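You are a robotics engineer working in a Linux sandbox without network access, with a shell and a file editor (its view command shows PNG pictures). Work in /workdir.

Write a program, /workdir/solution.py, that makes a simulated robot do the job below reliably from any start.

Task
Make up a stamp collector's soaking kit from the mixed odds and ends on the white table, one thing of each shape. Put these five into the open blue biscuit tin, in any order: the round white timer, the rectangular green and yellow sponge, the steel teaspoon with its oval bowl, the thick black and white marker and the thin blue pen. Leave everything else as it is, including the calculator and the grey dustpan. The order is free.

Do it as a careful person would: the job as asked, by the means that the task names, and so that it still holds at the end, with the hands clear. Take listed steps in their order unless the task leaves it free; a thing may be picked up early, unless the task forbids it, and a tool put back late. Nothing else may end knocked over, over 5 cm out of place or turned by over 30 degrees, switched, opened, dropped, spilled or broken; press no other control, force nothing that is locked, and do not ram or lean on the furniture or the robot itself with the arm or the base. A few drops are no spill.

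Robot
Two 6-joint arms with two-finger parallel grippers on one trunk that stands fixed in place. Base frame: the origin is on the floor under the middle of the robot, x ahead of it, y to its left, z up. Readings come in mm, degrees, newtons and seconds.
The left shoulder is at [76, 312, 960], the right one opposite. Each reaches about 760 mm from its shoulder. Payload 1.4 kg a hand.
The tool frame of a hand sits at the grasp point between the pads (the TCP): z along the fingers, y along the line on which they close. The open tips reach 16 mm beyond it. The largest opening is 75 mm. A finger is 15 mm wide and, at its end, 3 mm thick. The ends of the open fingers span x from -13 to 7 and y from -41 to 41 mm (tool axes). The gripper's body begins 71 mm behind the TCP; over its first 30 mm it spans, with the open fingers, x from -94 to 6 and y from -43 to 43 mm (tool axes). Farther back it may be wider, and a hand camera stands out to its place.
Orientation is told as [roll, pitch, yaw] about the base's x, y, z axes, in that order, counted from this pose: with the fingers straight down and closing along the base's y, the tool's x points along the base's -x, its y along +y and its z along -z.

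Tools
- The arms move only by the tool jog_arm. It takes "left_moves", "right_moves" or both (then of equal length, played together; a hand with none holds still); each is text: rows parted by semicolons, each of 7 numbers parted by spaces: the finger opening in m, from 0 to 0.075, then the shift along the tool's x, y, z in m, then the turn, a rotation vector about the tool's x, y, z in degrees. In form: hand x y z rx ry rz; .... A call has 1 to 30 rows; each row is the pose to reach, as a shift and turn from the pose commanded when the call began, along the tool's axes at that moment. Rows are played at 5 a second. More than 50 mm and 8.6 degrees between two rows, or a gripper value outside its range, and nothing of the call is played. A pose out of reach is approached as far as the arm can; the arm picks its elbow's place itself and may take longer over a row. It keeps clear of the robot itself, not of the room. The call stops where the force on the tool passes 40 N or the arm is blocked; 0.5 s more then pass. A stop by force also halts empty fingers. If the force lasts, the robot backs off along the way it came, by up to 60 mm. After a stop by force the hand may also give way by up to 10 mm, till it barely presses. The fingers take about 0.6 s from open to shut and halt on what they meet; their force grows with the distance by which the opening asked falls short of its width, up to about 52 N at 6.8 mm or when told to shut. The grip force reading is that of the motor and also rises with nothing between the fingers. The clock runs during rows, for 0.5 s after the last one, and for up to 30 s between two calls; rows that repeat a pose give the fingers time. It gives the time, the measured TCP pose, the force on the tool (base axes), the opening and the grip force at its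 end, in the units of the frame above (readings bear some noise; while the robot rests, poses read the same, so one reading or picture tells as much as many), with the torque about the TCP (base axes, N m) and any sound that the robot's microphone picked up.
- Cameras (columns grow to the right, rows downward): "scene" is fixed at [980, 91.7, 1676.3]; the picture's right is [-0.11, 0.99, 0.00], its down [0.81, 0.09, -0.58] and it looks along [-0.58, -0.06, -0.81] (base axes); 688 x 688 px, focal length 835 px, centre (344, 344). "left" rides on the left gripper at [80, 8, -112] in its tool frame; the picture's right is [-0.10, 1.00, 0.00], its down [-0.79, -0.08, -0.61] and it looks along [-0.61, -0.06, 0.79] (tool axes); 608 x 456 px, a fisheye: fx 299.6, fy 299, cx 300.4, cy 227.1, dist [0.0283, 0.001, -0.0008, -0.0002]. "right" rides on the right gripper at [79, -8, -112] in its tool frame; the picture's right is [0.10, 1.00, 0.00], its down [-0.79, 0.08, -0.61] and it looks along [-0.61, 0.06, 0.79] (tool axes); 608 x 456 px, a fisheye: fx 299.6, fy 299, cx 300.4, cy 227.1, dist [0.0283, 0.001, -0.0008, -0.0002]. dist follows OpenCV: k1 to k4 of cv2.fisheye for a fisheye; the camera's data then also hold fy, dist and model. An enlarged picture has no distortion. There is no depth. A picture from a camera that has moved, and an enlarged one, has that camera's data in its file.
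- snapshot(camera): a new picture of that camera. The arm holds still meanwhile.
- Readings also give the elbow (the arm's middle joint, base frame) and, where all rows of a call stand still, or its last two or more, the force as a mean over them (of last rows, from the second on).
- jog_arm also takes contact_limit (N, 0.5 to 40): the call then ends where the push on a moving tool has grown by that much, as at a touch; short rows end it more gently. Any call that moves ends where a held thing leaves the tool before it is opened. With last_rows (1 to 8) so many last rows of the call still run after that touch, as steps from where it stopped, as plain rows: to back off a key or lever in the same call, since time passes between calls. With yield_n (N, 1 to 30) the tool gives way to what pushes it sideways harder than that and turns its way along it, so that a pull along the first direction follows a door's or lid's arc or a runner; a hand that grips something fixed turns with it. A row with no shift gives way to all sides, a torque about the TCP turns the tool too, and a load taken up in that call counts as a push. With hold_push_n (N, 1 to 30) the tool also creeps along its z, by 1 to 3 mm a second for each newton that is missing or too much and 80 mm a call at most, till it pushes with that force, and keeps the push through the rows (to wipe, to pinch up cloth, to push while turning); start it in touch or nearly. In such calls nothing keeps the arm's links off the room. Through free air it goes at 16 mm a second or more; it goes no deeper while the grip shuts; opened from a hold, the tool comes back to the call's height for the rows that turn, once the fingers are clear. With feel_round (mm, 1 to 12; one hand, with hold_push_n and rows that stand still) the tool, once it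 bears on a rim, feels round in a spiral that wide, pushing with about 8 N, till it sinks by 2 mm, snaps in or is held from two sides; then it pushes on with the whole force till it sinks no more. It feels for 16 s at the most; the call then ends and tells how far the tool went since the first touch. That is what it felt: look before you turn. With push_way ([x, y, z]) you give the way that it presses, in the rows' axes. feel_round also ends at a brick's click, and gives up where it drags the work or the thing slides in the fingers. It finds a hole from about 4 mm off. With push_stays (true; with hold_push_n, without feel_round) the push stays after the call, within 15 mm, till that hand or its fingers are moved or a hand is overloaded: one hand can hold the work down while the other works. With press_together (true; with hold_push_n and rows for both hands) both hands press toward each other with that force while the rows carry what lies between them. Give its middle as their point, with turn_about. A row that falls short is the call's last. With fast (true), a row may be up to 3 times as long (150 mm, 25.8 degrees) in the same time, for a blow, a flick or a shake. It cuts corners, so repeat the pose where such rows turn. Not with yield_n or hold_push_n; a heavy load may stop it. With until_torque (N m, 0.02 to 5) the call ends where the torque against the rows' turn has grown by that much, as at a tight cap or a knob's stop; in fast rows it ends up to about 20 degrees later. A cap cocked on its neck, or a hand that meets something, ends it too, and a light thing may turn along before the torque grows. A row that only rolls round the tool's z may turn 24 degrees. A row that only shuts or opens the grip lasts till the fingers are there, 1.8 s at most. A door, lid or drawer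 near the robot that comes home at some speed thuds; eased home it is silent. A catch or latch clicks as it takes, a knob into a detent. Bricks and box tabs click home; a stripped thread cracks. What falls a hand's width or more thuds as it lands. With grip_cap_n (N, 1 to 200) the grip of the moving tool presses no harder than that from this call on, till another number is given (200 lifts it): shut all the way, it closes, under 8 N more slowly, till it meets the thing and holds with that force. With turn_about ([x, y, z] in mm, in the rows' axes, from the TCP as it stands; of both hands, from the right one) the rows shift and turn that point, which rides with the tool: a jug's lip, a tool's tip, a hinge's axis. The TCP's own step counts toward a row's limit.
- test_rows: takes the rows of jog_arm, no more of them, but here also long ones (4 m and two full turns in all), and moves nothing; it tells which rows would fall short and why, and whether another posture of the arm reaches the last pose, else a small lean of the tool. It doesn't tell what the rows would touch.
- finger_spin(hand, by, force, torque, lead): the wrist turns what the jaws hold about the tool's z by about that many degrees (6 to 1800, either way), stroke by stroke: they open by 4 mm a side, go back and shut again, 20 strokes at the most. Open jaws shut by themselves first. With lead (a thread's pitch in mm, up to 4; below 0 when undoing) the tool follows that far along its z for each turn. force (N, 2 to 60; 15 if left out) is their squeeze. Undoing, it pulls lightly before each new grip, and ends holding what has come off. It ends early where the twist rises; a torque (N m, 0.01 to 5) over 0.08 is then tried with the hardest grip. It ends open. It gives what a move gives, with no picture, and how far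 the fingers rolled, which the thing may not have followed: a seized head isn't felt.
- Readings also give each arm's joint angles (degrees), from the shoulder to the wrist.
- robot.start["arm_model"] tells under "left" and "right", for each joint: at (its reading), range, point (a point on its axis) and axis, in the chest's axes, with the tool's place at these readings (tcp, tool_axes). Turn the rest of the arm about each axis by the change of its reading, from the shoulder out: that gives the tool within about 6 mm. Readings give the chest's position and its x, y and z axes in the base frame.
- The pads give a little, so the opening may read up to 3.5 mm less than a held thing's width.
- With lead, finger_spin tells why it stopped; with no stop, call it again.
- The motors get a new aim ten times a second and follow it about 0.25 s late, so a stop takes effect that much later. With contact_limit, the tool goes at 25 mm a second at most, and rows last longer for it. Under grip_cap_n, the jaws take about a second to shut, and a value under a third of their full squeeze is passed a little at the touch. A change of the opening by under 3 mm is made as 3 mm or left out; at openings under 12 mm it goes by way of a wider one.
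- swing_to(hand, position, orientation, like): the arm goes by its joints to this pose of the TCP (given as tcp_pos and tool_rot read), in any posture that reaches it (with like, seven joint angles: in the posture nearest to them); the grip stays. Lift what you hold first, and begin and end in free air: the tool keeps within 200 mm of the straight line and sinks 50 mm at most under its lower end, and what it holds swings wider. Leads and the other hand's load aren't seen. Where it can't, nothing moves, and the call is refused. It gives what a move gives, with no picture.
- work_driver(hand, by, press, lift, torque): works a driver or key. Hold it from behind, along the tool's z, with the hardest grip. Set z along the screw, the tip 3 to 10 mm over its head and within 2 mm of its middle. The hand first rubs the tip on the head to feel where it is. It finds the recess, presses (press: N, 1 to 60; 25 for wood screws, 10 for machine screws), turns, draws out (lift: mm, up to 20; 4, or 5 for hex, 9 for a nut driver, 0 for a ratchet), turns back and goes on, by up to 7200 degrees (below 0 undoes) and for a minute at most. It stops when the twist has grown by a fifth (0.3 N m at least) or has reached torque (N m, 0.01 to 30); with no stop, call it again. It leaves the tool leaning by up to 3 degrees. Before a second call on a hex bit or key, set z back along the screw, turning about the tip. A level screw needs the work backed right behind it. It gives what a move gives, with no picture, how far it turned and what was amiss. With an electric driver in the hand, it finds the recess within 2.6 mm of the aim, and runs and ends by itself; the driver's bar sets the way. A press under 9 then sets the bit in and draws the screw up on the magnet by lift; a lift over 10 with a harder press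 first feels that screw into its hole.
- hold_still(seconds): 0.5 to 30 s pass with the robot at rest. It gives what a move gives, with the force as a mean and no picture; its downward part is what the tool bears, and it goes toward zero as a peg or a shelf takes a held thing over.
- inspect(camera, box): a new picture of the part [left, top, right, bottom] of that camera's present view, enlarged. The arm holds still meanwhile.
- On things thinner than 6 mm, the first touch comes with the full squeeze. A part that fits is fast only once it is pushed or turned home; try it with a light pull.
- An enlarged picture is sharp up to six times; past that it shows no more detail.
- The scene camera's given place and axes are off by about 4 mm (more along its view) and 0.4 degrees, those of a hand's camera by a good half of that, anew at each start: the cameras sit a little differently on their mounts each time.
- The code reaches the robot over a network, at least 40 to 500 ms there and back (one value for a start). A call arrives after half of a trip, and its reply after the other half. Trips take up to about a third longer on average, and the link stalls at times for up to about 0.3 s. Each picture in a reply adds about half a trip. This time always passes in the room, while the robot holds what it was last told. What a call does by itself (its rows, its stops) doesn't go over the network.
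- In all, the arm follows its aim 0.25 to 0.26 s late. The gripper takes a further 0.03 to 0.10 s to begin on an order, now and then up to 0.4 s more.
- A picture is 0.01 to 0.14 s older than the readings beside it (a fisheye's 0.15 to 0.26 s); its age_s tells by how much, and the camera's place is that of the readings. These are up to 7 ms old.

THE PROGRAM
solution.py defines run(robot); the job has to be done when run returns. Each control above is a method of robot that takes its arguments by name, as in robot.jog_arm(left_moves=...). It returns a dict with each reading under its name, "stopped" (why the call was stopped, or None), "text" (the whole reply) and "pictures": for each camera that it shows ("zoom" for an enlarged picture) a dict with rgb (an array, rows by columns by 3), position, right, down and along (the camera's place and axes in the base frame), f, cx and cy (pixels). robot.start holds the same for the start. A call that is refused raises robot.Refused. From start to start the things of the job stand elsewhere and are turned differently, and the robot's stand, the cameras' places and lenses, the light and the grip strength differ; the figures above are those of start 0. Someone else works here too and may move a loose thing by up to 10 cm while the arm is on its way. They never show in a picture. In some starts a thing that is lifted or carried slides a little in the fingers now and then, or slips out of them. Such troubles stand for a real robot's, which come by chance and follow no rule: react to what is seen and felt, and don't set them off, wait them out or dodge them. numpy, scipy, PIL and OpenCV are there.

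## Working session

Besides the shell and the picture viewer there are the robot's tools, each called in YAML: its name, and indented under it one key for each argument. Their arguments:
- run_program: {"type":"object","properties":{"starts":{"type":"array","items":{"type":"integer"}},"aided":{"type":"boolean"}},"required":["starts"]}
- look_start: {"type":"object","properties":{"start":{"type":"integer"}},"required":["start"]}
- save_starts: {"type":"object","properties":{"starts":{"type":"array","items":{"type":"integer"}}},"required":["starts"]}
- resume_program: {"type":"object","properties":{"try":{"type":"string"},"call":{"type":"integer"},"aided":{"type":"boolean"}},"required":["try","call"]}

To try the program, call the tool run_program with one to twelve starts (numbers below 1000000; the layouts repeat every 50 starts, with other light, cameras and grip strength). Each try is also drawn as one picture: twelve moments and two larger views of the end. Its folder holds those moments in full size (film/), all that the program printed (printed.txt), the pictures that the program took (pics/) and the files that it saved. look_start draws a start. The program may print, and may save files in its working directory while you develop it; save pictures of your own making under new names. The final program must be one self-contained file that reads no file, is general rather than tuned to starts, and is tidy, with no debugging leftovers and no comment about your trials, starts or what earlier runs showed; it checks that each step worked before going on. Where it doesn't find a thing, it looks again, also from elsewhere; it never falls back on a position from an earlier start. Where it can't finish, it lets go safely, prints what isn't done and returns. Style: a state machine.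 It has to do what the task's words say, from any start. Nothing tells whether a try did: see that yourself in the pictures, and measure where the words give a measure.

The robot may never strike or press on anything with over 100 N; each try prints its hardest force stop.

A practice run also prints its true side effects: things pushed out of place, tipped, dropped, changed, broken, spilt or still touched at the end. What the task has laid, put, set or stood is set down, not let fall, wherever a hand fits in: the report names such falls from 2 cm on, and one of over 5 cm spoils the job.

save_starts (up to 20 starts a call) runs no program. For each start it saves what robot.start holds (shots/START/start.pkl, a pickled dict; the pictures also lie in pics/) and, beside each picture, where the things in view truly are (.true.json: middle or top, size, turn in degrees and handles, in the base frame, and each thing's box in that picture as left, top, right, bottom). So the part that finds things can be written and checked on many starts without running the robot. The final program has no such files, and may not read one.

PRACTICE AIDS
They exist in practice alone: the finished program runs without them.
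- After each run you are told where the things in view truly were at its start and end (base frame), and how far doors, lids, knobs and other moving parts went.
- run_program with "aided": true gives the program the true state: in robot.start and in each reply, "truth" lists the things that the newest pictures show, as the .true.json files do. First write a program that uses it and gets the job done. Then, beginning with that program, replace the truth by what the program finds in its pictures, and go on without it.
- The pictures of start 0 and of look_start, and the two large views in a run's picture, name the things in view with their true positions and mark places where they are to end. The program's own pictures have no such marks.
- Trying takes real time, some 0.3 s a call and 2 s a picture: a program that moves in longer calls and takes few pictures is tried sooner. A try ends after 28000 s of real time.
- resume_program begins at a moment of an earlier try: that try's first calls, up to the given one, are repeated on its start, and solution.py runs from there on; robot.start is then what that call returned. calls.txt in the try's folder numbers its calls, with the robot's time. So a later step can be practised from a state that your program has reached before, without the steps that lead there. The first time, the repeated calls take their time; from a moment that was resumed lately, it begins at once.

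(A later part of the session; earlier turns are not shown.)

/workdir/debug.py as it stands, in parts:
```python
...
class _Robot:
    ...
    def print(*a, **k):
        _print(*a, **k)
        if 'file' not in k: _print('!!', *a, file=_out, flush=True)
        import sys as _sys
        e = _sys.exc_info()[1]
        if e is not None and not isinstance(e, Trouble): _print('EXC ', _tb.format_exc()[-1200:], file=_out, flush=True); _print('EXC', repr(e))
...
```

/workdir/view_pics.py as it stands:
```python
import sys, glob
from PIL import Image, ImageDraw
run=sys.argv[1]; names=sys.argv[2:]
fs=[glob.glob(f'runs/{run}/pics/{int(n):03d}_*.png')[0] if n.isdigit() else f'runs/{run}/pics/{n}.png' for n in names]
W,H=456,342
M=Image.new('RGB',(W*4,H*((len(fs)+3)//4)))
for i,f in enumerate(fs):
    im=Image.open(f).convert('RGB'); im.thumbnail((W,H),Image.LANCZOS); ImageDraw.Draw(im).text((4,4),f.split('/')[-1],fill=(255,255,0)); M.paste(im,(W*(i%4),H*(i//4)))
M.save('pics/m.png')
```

View /workdir/pics/ends.png

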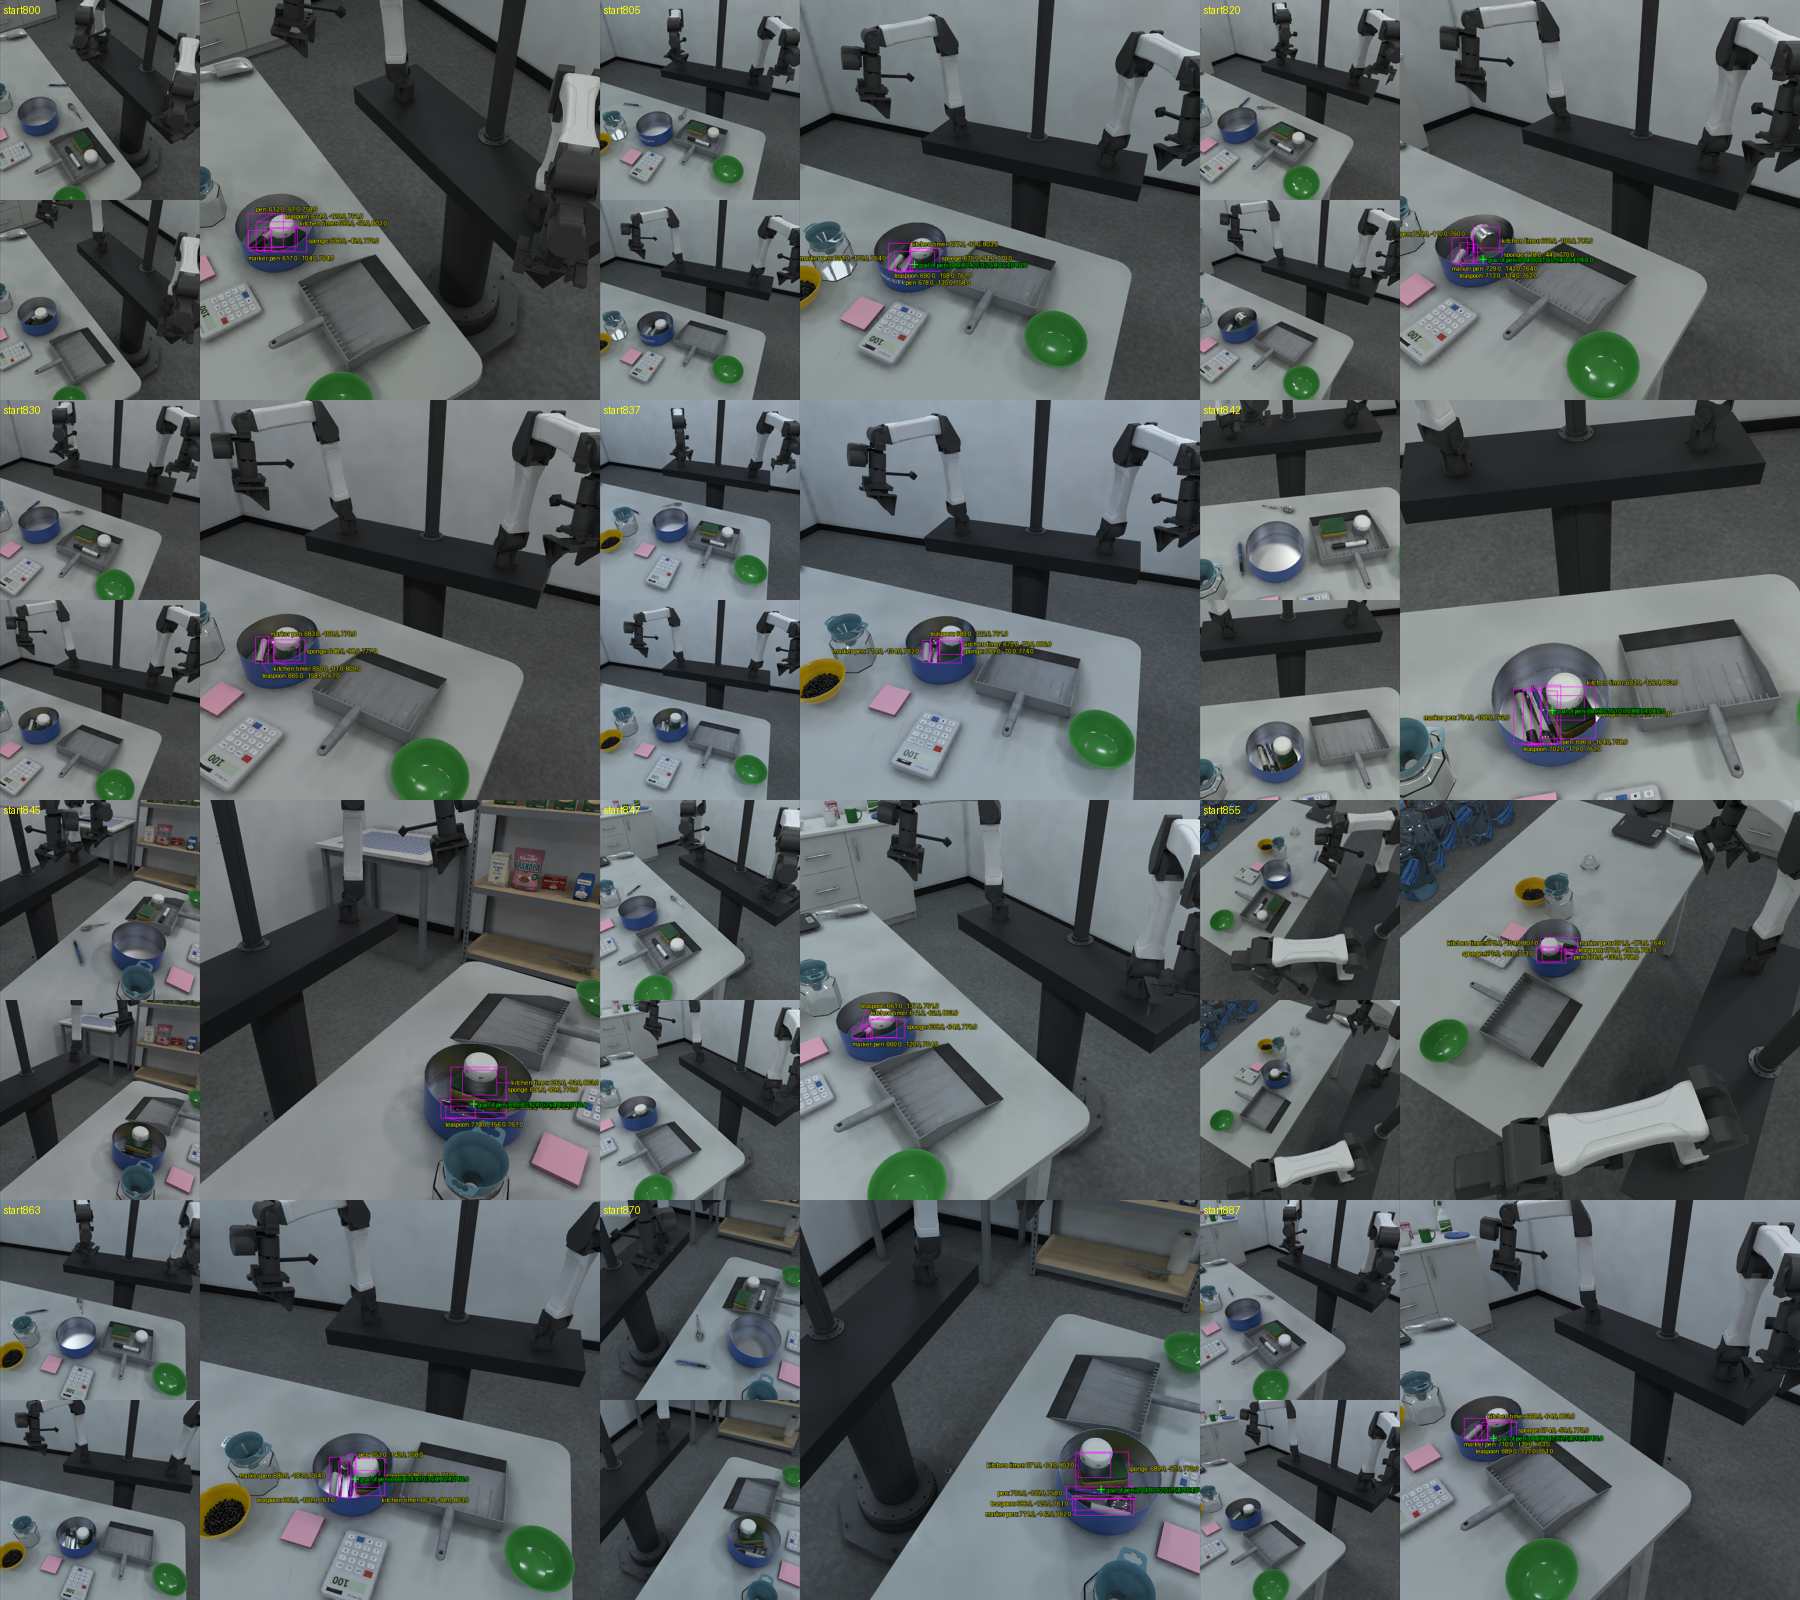

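```bash
cd /workdir && python3 view_pics.py 061_start830 058 065 077 082 094 168 180 183 && cp pics/m.png pics/m830.png && python3 view_pics.py 061_start820 $(ls runs/061_start820/pics | grep png | tail -8 | cut -c1-3) && cp pics/m.png pics/m820.png && python3 view_pics.py 061_start837 101 174 190 195 248 260 263 267 271 274 276 279 288 334 372 377 && cp pics/m.png pics/m837.png && python3 view_pics.py 061_start845 104 115 127 131 149 152 169 172 && cp pics/m.png pics/m845.png && python3 -c "
from PIL import Image
ims=[Image.open('pics/m%s.png'%n) for n in ('830','820','845')]
M=Image.new('RGB',(ims[0].width,sum(i.height for i in ims)))
y=0
for i in ims: M.paste(i,(0,y)); y+=i.height
M.save('pics/m.png')"
```

```text
(no output)
```

View /workdir/pics/m.png

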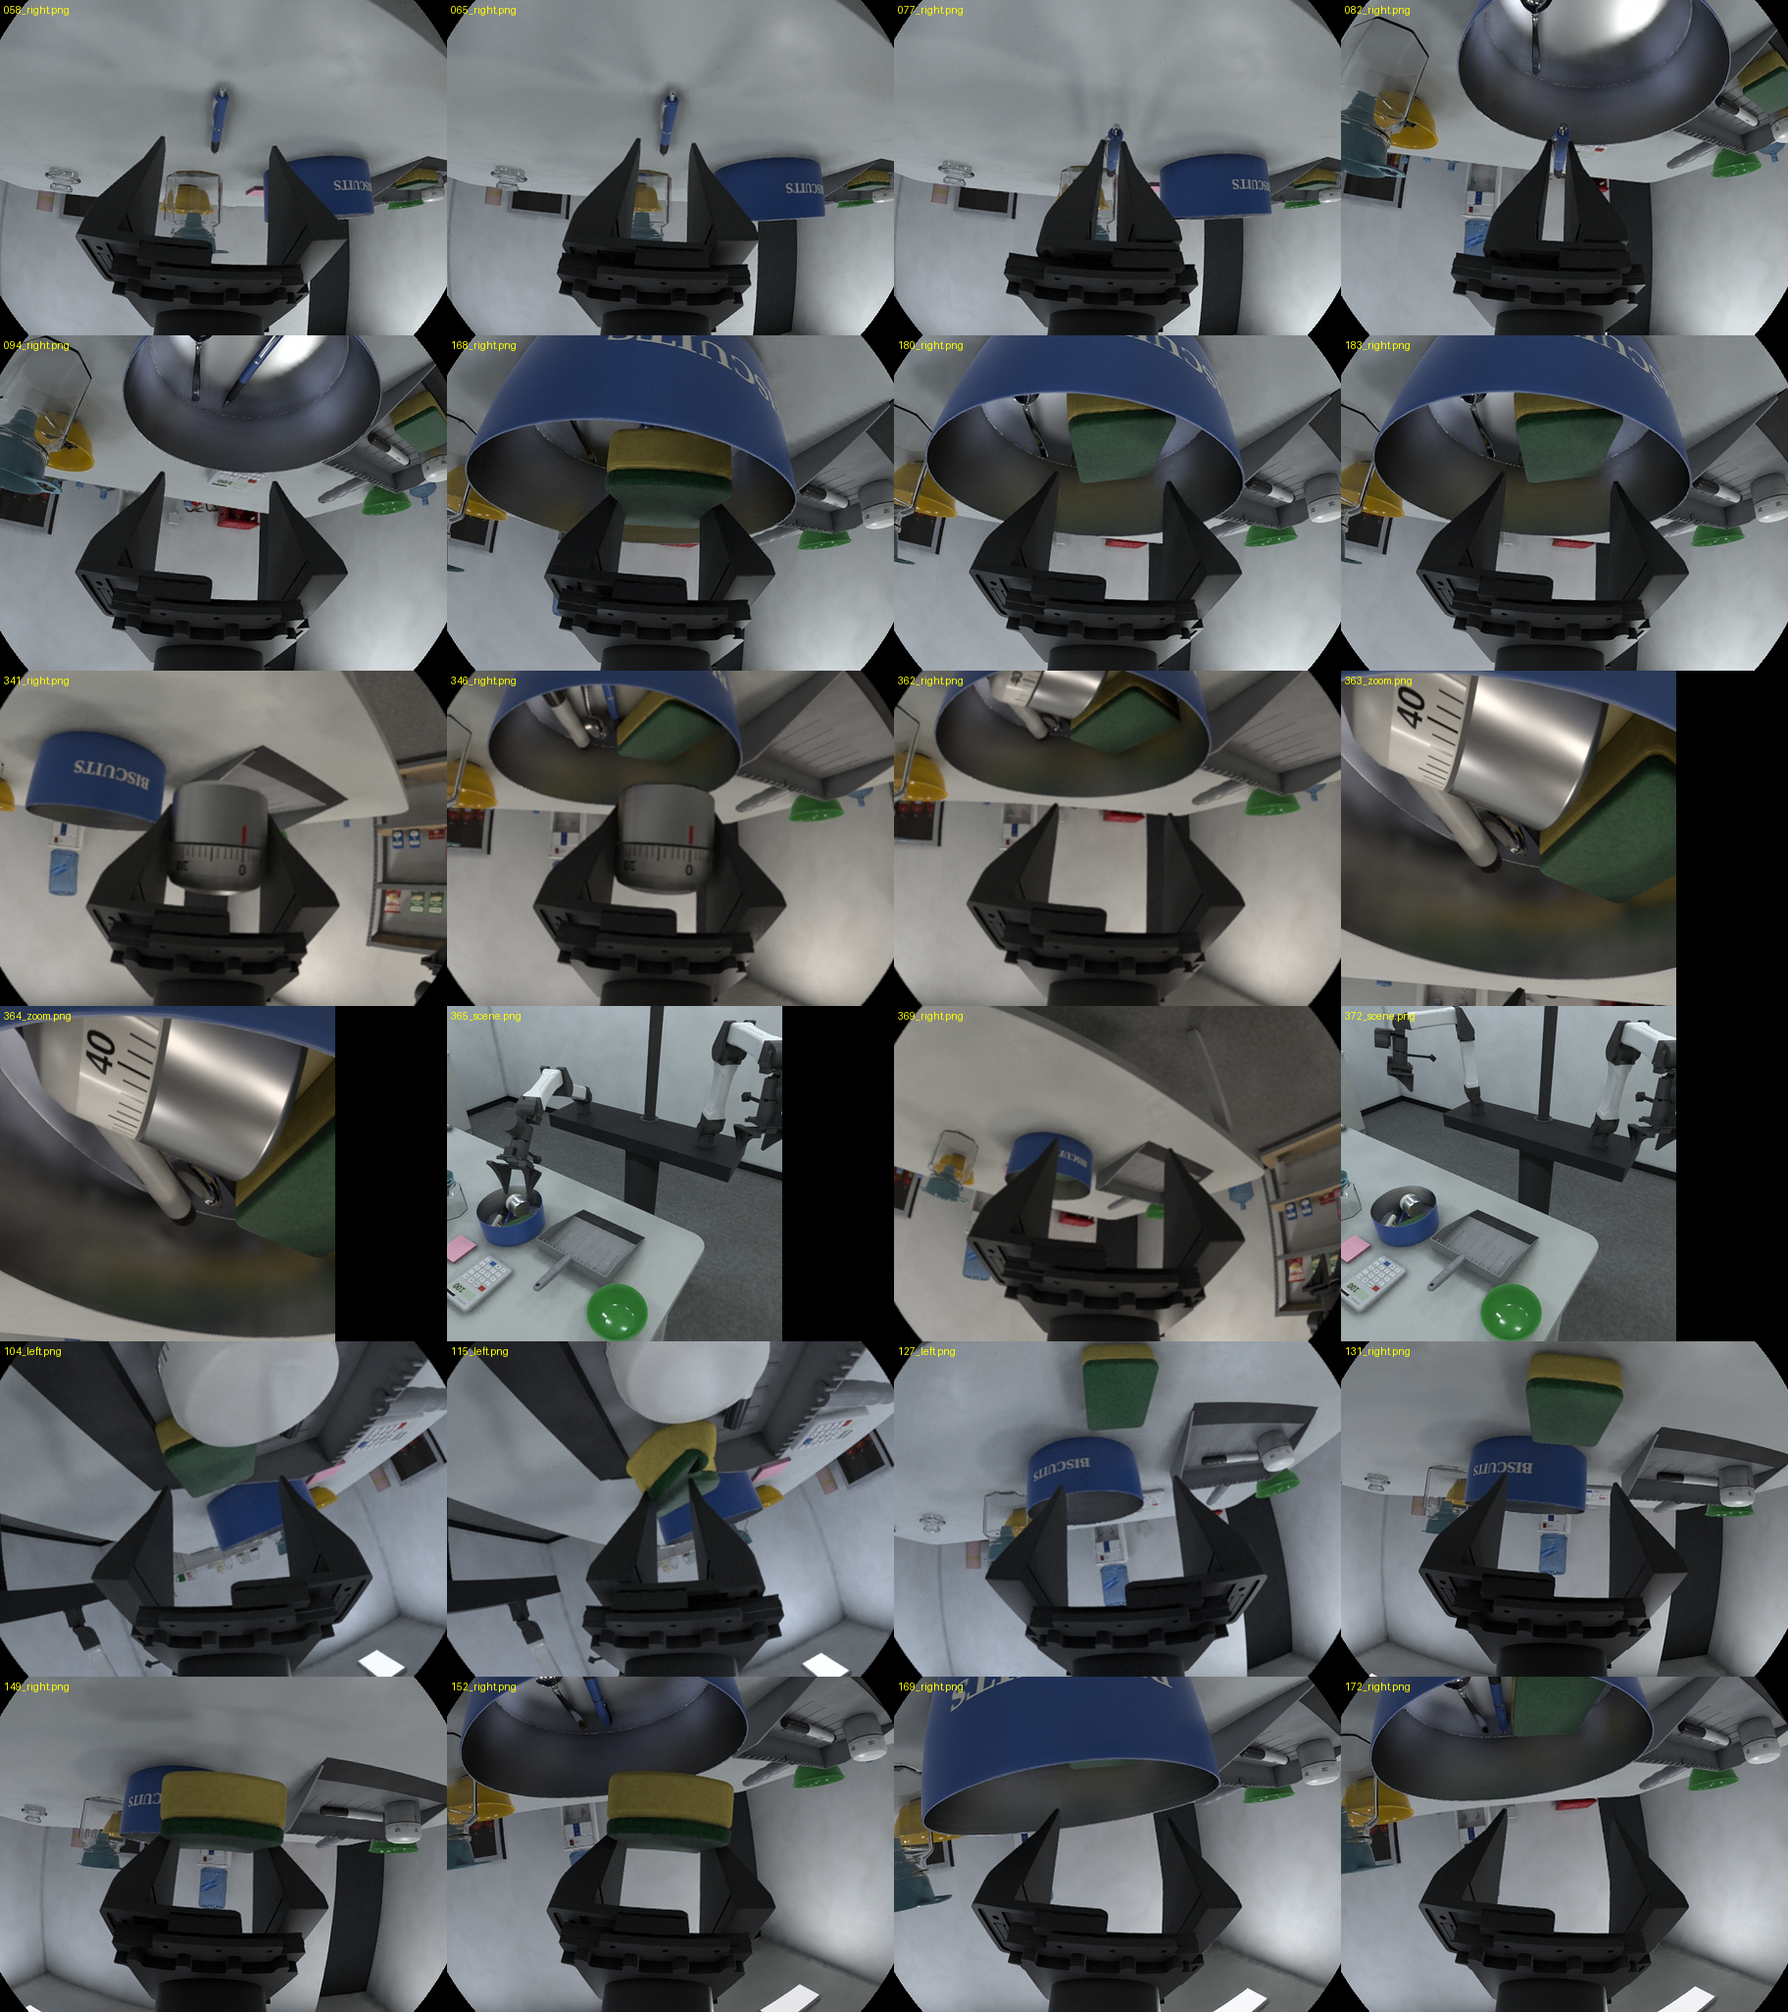

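View /workdir/pics/m837.png

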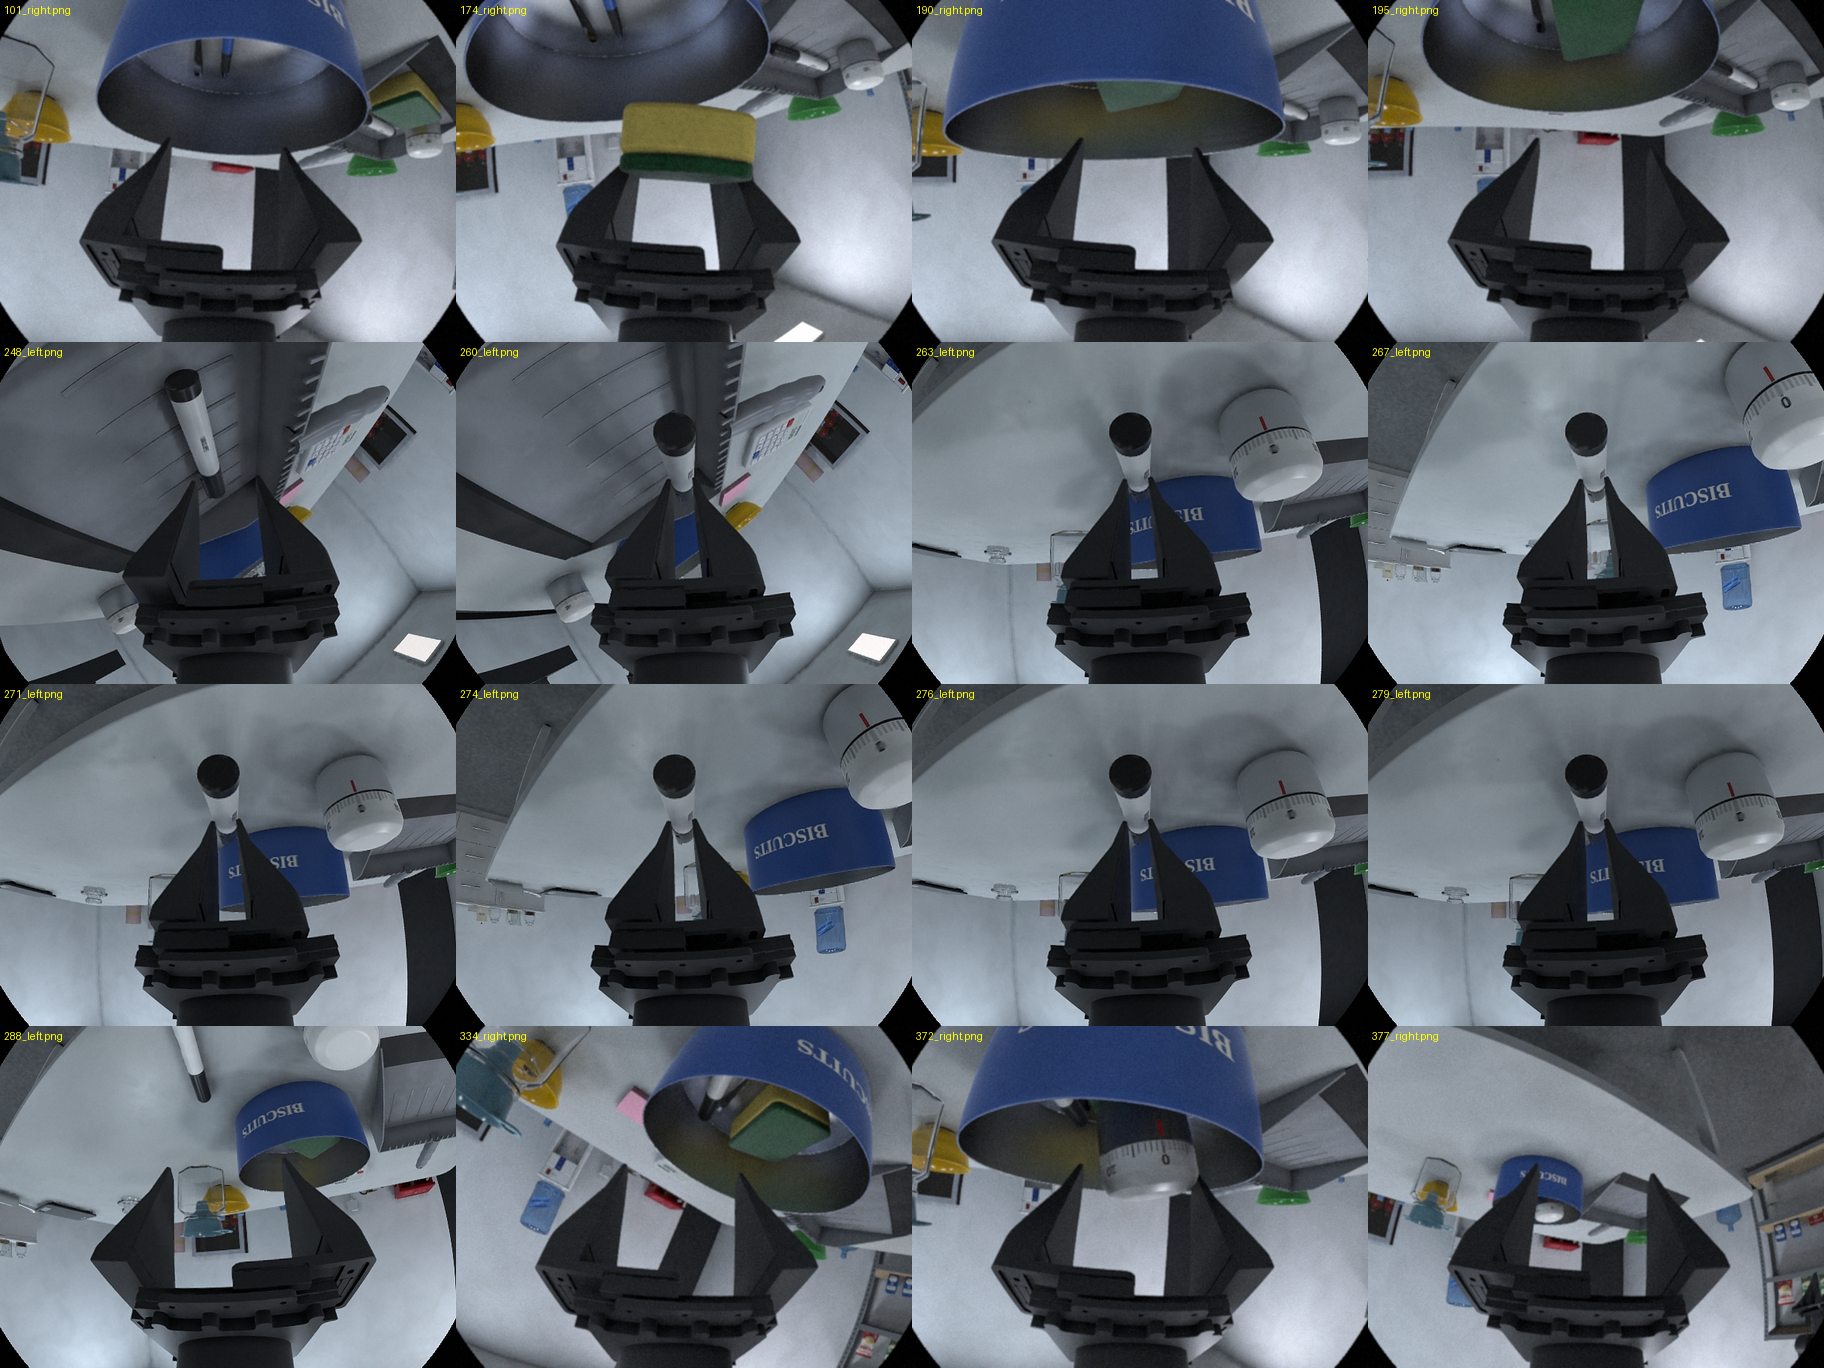

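```bash
cd /workdir && cmp solution.py final_057.py && cat > solution.py <<'EOF'
def run(robot):
    print({k: robot.start[k] for k in ("time_s", "right_tcp_pos", "right_tool_rot", "right_force", "right_finger_gap", "right_finger_force") if k in robot.start})
    for cam in ("right", "scene"):
        r = robot.snapshot(camera=cam)
        for t in r.get("truth", []):
            if t["name"] in ("pen", "biscuit tin", "teaspoon"):
                print(cam, t)
EOF
```

```text
(no output)
```

resume_program:
  try: "061_start830"
  call: 70
  aided: true

```text
start 830: the program ran to its end; ended at 106 s after 2 calls; force stops 0; side effects: pen is still touched; picture: runs/062_start830/film.png
truly, at the start (base frame, mm): kitchen timer middle [604.0, 230.0, 771.0], turned -90.0 degrees; biscuit tin top [648.0, -115.0, 754.0], turned -97.0 degrees; sponge middle [587.0, 125.0, 770.0]; marker pen middle [664.0, 170.0, 763.0], turned -90.0 degrees; teaspoon middle [449.0, -68.0, 757.0], turned 114.0 degrees; pen middle [512.0, -315.0, 755.0], turned 5.0 degrees; biscuit tin middle [648.0, -115.0, 792.0], turned -97.0 degrees
truly, at the end (base frame, mm): kitchen timer middle [604.0, 230.0, 771.0], turned -90.0 degrees; biscuit tin top [651.0, -111.0, 754.0], turned -96.0 degrees; sponge middle [587.0, 125.0, 770.0]; marker pen middle [664.0, 170.0, 763.0], turned -90.0 degrees; teaspoon middle [668.0, -158.0, 761.0], turned -166.0 degrees; pen middle [707.0, -114.0, 833.0], turned 21.0 degrees; biscuit tin middle [651.0, -111.0, 792.0], turned -96.0 degrees; sticky notes middle [820.0, -150.0, 755.0], turned -90.0 degrees; funnel middle [727.0, -320.0, 856.0], turned -90.0 degrees; glass jar middle [727.0, -324.0, 806.0], turned -95.0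 degrees; bowl middle [852.0, -335.0, 779.0], turned -90.0 degrees; calculator middle [894.0, 0.0, 760.0], turned -90.0 degrees; dustpan middle [682.0, 170.0, 782.0], turned 180.0 degrees; dial middle [604.0, 230.0, 802.0], turned to 0.0 degrees (shut 0.0, open 355.0)
truly, parts that move: dial turns from 0 (shut) to 355 (open) degrees: 0 at the start, 0 to 0 on the way, 0 at the end
{'time_s': 104.7, 'right_tcp_pos': [659.2, -130.2, 854.3], 'right_tool_rot': [1.5, -39.6, 16.5], 'right_force': [-2.8, -1.7, -2.4], 'right_finger_gap': 10.2, 'right_finger_force': 31.9}
right {'name': 'biscuit tin', 'top': [651.0, -111.0, 754.0], 'size': [143.0, 143.0], 'yaw': -96.0}
right {'name': 'teaspoon', 'centre': [668.0, -158.0, 761.0], 'size': [140.0, 29.0, 14.0], 'yaw': -166.0, 'tilt': 0, 'foot_top_z': [754.0, 768.0], 'handles': [[686.0, -154.0, 761.0]]}
right {'name': 'pen', 'centre': [707.0, -114.0, 833.0], 'size': [142.0, 12.0, 10.0], 'yaw': 21.0, 'tilt': 16, 'foot_top_z': [814.0, 852.0]}
right {'name': 'biscuit tin', 'centre': [651.0, -111.0, 792.0], 'size': [196.0, 196.0, 85.0], 'yaw': -96.0, 'tilt': 0, 'foot_top_z': [750.0, 835.0]}
scene {'name': 'biscuit tin', 'top': [651.0, -111.0, 754.0], 'size': [143.0, 143.0], 'yaw': -96.0}
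scene {'name': 'teaspoon', 'centre': [668.0, -158.0, 761.0], 'size': [140.0, 29.0, 14.0], 'yaw': -166.0, 'tilt': 0, 'foot_top_z': [754.0, 768.0], 'handles': [[686.0, -154.0, 761.0]]}
scene {'name': 'pen', 'centre': [707.0, -114.0, 833.0], 'size': [142.0, 12.0, 10.0], 'yaw': 21.0, 'tilt': 16, 'foot_top_z': [814.0, 853.0]}
scene {'name': 'biscuit tin', 'centre': [651.0, -111.0, 792.0], 'size': [196.0, 196.0, 85.0], 'yaw': -96.0, 'tilt': 0, 'foot_top_z': [750.0, 835.0]}
```

```bash
cd /workdir && cp final_057.py solution.py; cat build.sh brief.sh; cat debug.py; cat replay.py
```

```text
#!/bin/bash
cd /workdir
python3 - "$1" <<'PY'
import glob, sys, ast
text = "\n\n\n".join(open(f).read().strip("\n") for f in sorted(glob.glob("src/[a-z]_*.py"))) + "\n"
if sys.argv[1] != "final":
    text += open("debug.py").read()
ast.parse(text)
open("solution.py", "w").write(text)
PY
#!/bin/bash
# brief.sh run [from-pattern] : compact log
grep -v "fingers [1-9]" /workdir/runs/$1/out.txt | sed 's/ err \[.*//; s/ lat(tool).*F / F /; s/  */ /g' | cut -c1-170


# ================= development wrapper (not part of the final program)
import time as _time, traceback as _tb, pickle as _pk
np.set_printoptions(suppress=True, linewidth=200, precision=1)
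_out = None; _job = None; _truth = {}; _n = [0]; _shots = []
def _log(*a): print(*a, file=_out, flush=True)
_NAMES={'biscuit tin':TIN,'kitchen timer':TIMER,'sponge':SPONGE,'marker pen':MARKER,'pen':PEN,'teaspoon':SPOON}
class _Robot:
    def __init__(s, r): s.r = r; s.start = r.start; s.Refused = r.Refused
    def __getattr__(s, name):
        def call(**kw):
            rep = getattr(s.r, name)(**kw); _n[0] += 1
            for t in rep.get('truth') or []:
                if t['name'] in _NAMES and 'centre' in t: _truth[_NAMES[t['name']]] = t
            s.last = rep
            if rep.get('stopped'): _log('   STOP', rep['stopped'], '|', rep['text'][:400].replace('\n',' '))
            elif 'sound' in rep.get('text','') or 'heard' in rep.get('text',''): _log('   SOUND', [l for l in rep['text'].split('\n') if 'sound' in l or 'heard' in l])
            return rep
        return call
def _wrap(cls, name, after=None, before=None):
    f = getattr(cls, name)
    def g(self, *a, **k):
        m = before(self, *a, **k) if before else None
        r = f(self, *a, **k)
        if after: after(self, r, m, *a, **k)
        return r
    setattr(cls, name, g)
for _s in State:
    if _s is not State.DONE:
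        _wrap(Job, _s.name.lower(), before=lambda j, _s=_s: _log(f'[{_n[0]}] {_s.name} {j.thing.name if j.thing else ""}'))
def _desc(side, tool): return 'xyz %s post %s slack %.0f' % (tool[:3,3].round(), posture(side, tool)[3:].round(), _job.world.slack(side, tool))
_wrap(Job, 'choose', after=lambda j, r, m: _log('   grip', j.thing.name, j.chosen_grip.side, 'cost %.1f' % j.chosen_grip.cost, j.goals[0].name, _desc(j.arm.side, j.chosen_grip.tool), 'bank %.0f open %.0f standoff %.0f' % (np.degrees(np.arcsin(j.chosen_grip.tool[2,1])), j.chosen_grip.opening, j.chosen_grip.standoff)) if r is State.APPROACH else None)
def _after_carry(j, r, m):
    if r is State.SET_DOWN:
        c=j.world.at[TIN][:3,3]; q=apply(inverse(flat_pose(*c[:2],754,bearing('right',c))),j.place.at[None,:3,3])[0]
        _log('   place cost %.1f fall %.0f' % (j.place.cost, j.place.fall), q.round() if j.goals[0] is Goal.TIN else j.goals[0].name, _desc(j.arm.side, j.place.tool))
_wrap(Job, 'carry', after=_after_carry)
_wrap(Arm, 'travel', after=lambda a, r, m, goal: _log('   travel miss', twist_between(a.tool, goal), 'goal post', a.posture_for(goal).round(), 'slack %.0f' % a.world.slack(a.side, goal), 'now', posture(a.side, a.reading).round(), 'J', a.robot.last.get(a.side + '_joint angles')))
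_steps = []
def _after_lower(a, r, m, goal, over, *up):
    d = twist_between(goal, a.tool)
    _log('   lower', ' '.join(_steps), '-> left %.1f' % r, 'lat(tool)', goal[:3,:3].T @ np.r_[d[3:5],0], 'rot', goal[:3,:3].T @ d[:3], 'F', a.robot.last.get(a.side+'_force'), 'at', a.tool[:3,3].round())
_wrap(Arm, 'lower', after=_after_lower, before=lambda a, *r: _steps.clear())
_wrap(Arm, 'glide', before=lambda a, tool, *r: a.tool[2,3], after=lambda a, r, m, tool, *x: _steps.append('%.0f/%.0f' % (m - a.tool[2,3], m - tool[2,3])))
_wrap(Arm, 'set_fingers', after=lambda a, r, m, o, **k: _log('   fingers', o, '->', a.gap, 'force', a.robot.last.get(a.side+'_finger_force'), 'moved', twist_between(m, a.tool)[3:]), before=lambda a, *r, **k: a.tool)
_fits = []
_fit0 = fit
def fit(view, shape, guess, spread):
    s = _fit0(view, shape, guess, spread); _fits.append((shape, s.match, s.shown)); return s
def _after_load(a, r, m, view):
    _log('   held', twist_between(m, a.held), 'match %.2f shown %.2f' % max((f[1:] for f in _fits), key=lambda f: f[0]*min(f[1],.7)), 'n', len(_fits), 'gap', a.gap)
_wrap(Arm, 'find_load', before=lambda a, v: (_fits.clear(), a.held.copy())[1], after=_after_load)
def _before_obs(w, shot, wanted=(), inside=()):
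    _fits.clear()
    arm = _job.arms.get(shot.camera) if _job else None
    _shots.append(dict(camera=shot.camera, picture=shot.view.picture, told=shot.told, mount=shot.mount, open=shot.view.open > .5, wanted=[s.name for s in wanted], inside=[s.name for s in inside],
        at={k.name: v.copy() for k, v in w.at.items()}, error={k: v.copy() for k, v in w.error.items()}, cov=w.covariance.copy(), bare=w.bare.copy(),
        form={k.name: ((k,) + OTHER_FORMS.get(k, ())).index(v) for k, v in w.form.items()}, touched=[k.name for k in w.touched], load=arm.load.name if arm and arm.load else None, held=arm.held if arm else None, gap=arm.gap if arm else None, truth={k.name: v for k, v in _truth.items()}))
def _after_obs(w, seen, m, shot, wanted=(), inside=()):
    best = {}
    for s, mt, sh in _fits: best[s] = max(best.get(s, (0, 0)), (mt, sh), key=lambda f: f[0]*min(f[1],.7))
    _log('   look#%d' % (len(_shots)-1), shot.camera, ' '.join(('+' if s in [w.form[x] for x in seen] else '-') + s.name[:4] + ('' if s in SHAPES else '*') + '%.2f/%.1f' % b for s, b in best.items()), 'err', w.error[shot.camera], 'TRUE tin %s' % _truth[TIN]['centre'] if TIN in _truth else '')
    v = w.view_of(shot); im = v.picture['rgb'].copy(); im[v.open < .5] //= 2
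    arm = _job.arms.get(shot.camera)
    todo = [(w.form[s], at, (0,255,0) if s in seen else (255,0,0)) for s, at in w.at.items()] + ([(arm.load, arm.tool @ arm.held, (255,255,0))] if arm and arm.load else [])
    for s, at, col in todo:
        for o in outlines(s, at, v.eye, 3.0):
            for x, y in np.clip(v.project(o.points), -9, 2000): cv2.circle(im, (int(round(x)), int(round(y))), 0, col, -1)
    cv2.putText(im, str(len(_shots)-1), (4, 20), 0, .7, (255,255,0), 2)
    cv2.imwrite('look%03d.jpg' % (len(_shots)-1), im[..., ::-1], [1, 92])
_wrap(World, 'relocate', before=lambda w, shot, shape, form, g: _log('   reloc', shape.name + ('' if form is shape else ' FORM%s' % (form.size,)), g.pose[:3,3].round(), 'was', w.at[shape][:3,3].round() if shape in w.at else None, '%.2f/%.1f' % (g.match, g.shown), 'zoom' if 'model' not in shot.view.picture and shot.view.picture['f'] != _job.robot.start['pictures']['scene']['f'] else ''))
def _after_hangs(w, r, m, shot, thing, tips):
    lift = tips[:,2].min() + 8 - w.at[thing][2,3] - 31
    _log('   hangs', r, 'lift %.0f' % lift, 'at z %.0f' % w.at[thing][2,3], ' '.join('%.2f/%.1f' % f[1:] for f in _fits), 'TRUE %s' % _truth[thing]['centre'] if thing in _truth else '')
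    cv2.imwrite('hang%03d.jpg' % _n[0], shot.view.picture['rgb'][..., ::-1], [1, 92])
_wrap(World, 'hangs', before=lambda *a: _fits.clear(), after=_after_hangs)
_wrap(World, 'observe', before=_before_obs, after=_after_obs)
_print = print
def run(robot):
    global _out, _job, print
    _out = open('out.txt', 'w'); _truth.clear(); _shots.clear(); _n[0] = 0; t0 = _time.process_time()
    def print(*a, **k):
        _print(*a, **k)
        if 'file' not in k: _print('!!', *a, file=_out, flush=True)
        import sys as _sys
        e = _sys.exc_info()[1]
        if e is not None and not isinstance(e, Trouble): _print('EXC ', _tb.format_exc()[-1200:], file=_out, flush=True); _print('EXC', repr(e))
    _job = None
    try:
        _job = Job(_Robot(robot)); _job.run()
    except Exception:
        print(_tb.format_exc()[-1200:])
    _log('cpu %.0f s, calls %d' % (_time.process_time() - t0, _n[0]))
    _pk.dump(_shots, open('shots.pkl', 'wb'))
from lib import *
BY={s.name:s for s in SHAPES}
def restore(run,i):
    s=pickle.load(open(f'runs/{run}/shots.pkl','rb'))[i] if isinstance(run,str) else run[i]
    w=World();w.at={BY[k]:v.copy() for k,v in s['at'].items()};w.error={k:v.copy() for k,v in s['error'].items()};w.covariance=s['cov'].copy();w.bare=s['bare'].copy()
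    for k,i in s.get('form',{}).items(): w.form[BY[k]]=((BY[k],)+OTHER_FORMS.get(BY[k],()))[i]
    w.touched={BY[k] for k in s.get('touched',())}
    v=View(s['picture'])
    if s['camera']!='scene': v=v.seen_from(s['mount']);v.open=s['open'].astype('f4')
    return w,Shot(s['camera'],v,s['told'],s['mount'],None),s
```

```bash
cd /workdir && ./build.sh && cat lib.py | head -30; python3 view_pics.py 061_start830 000_right 053 056 058 065 077 082 094
```

```text
import glob,pickle,json,time,sys
for f in sorted(glob.glob('/workdir/src/[a-z]_*.py')): exec(compile(open(f).read(),f,'exec'))
np.set_printoptions(suppress=True,linewidth=200,precision=1)
NAMES={'biscuit tin':TIN,'kitchen timer':TIMER,'sponge':SPONGE,'marker pen':MARKER,'pen':PEN,'teaspoon':SPOON,'dustpan':PAN,'funnel':FUNNEL}
def truth_poses(things):
    T={}
    for t in things:
        s=NAMES.get(t['name'])
        if s is None: continue
        c=t.get('centre',t.get('top'))
        if s is SPONGE:
            k=np.array(t['corners']); e=k[1]-k[0]
            if np.linalg.norm(e)<75: e=k[2]-k[1]
            T[s]=flat_pose(c[0],c[1],t['top_z']-32,np.degrees(np.arctan2(e[1],e[0])))
        elif s is PAN:
            y=t['yaw']+180; T[s]=flat_pose(c[0]-18*np.cos(np.radians(y)),c[1]-18*np.sin(np.radians(y)),750,y)
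        elif s in (TIN,FUNNEL): T[s]=flat_pose(c[0],c[1],750,0)
        else: T[s]=flat_pose(c[0],c[1],{MARKER:c[2]-10,TIMER:c[2]-17}.get(s,t['foot_top_z'][0]),t['yaw'])@pose(np.eye(3),[0,1.2 if s in(MARKER,PEN) else 0,0])
    return T
def start_truth(s):
    th=[]
    for c in ['left','right','scene']: th+=json.load(open(f'/workdir/shots/{s}/pics/000_{c}.true.json'))['things']
    T=truth_poses(th)
    if PAN not in T: T[PAN]=flat_pose(T[MARKER][0,3]-1.2,T[MARKER][1,3],750,0)
    return T
def draw(im,view,shape,at,col=(255,0,0),k=1):
    for part,p,n in outlines(shape,at,view.eye,3.0):
        for u,v in view.project(p): cv2.circle(im,(int(round((u+.5)*k-.5)),int(round((v+.5)*k-.5))),0,col,-1)

def read_pose(reply, side):
```

run_program:
  starts: [830]
  aided: true

```text
start 830: the program ran to its end; ended at 485 s after 343 calls; force stops 0; side effects: none; picture: runs/063_start830/film.png
truly, at the start (base frame, mm): kitchen timer middle [604.0, 230.0, 771.0], turned -90.0 degrees; biscuit tin top [648.0, -115.0, 754.0], turned -97.0 degrees; sponge middle [587.0, 125.0, 770.0]; marker pen middle [664.0, 170.0, 763.0], turned -90.0 degrees; teaspoon middle [449.0, -68.0, 757.0], turned 114.0 degrees; pen middle [512.0, -315.0, 755.0], turned 5.0 degrees; biscuit tin middle [648.0, -115.0, 792.0], turned -97.0 degrees
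truly, at the end (base frame, mm): kitchen timer middle [624.0, -92.0, 803.0], turned -85.0 degrees; sponge middle [641.0, -88.0, 770.0]; marker pen middle [662.0, -141.0, 764.0], turned 11.0 degrees; teaspoon middle [670.0, -158.0, 761.0], turned -162.0 degrees; pen middle [653.0, -128.0, 758.0], turned 10.0 degrees
truly, parts that move: dial turns from 0 (shut) to 355 (open) degrees: 0 at the start, 0 to 0.1 on the way, 0.1 at the end
All five things are in the tin.
```

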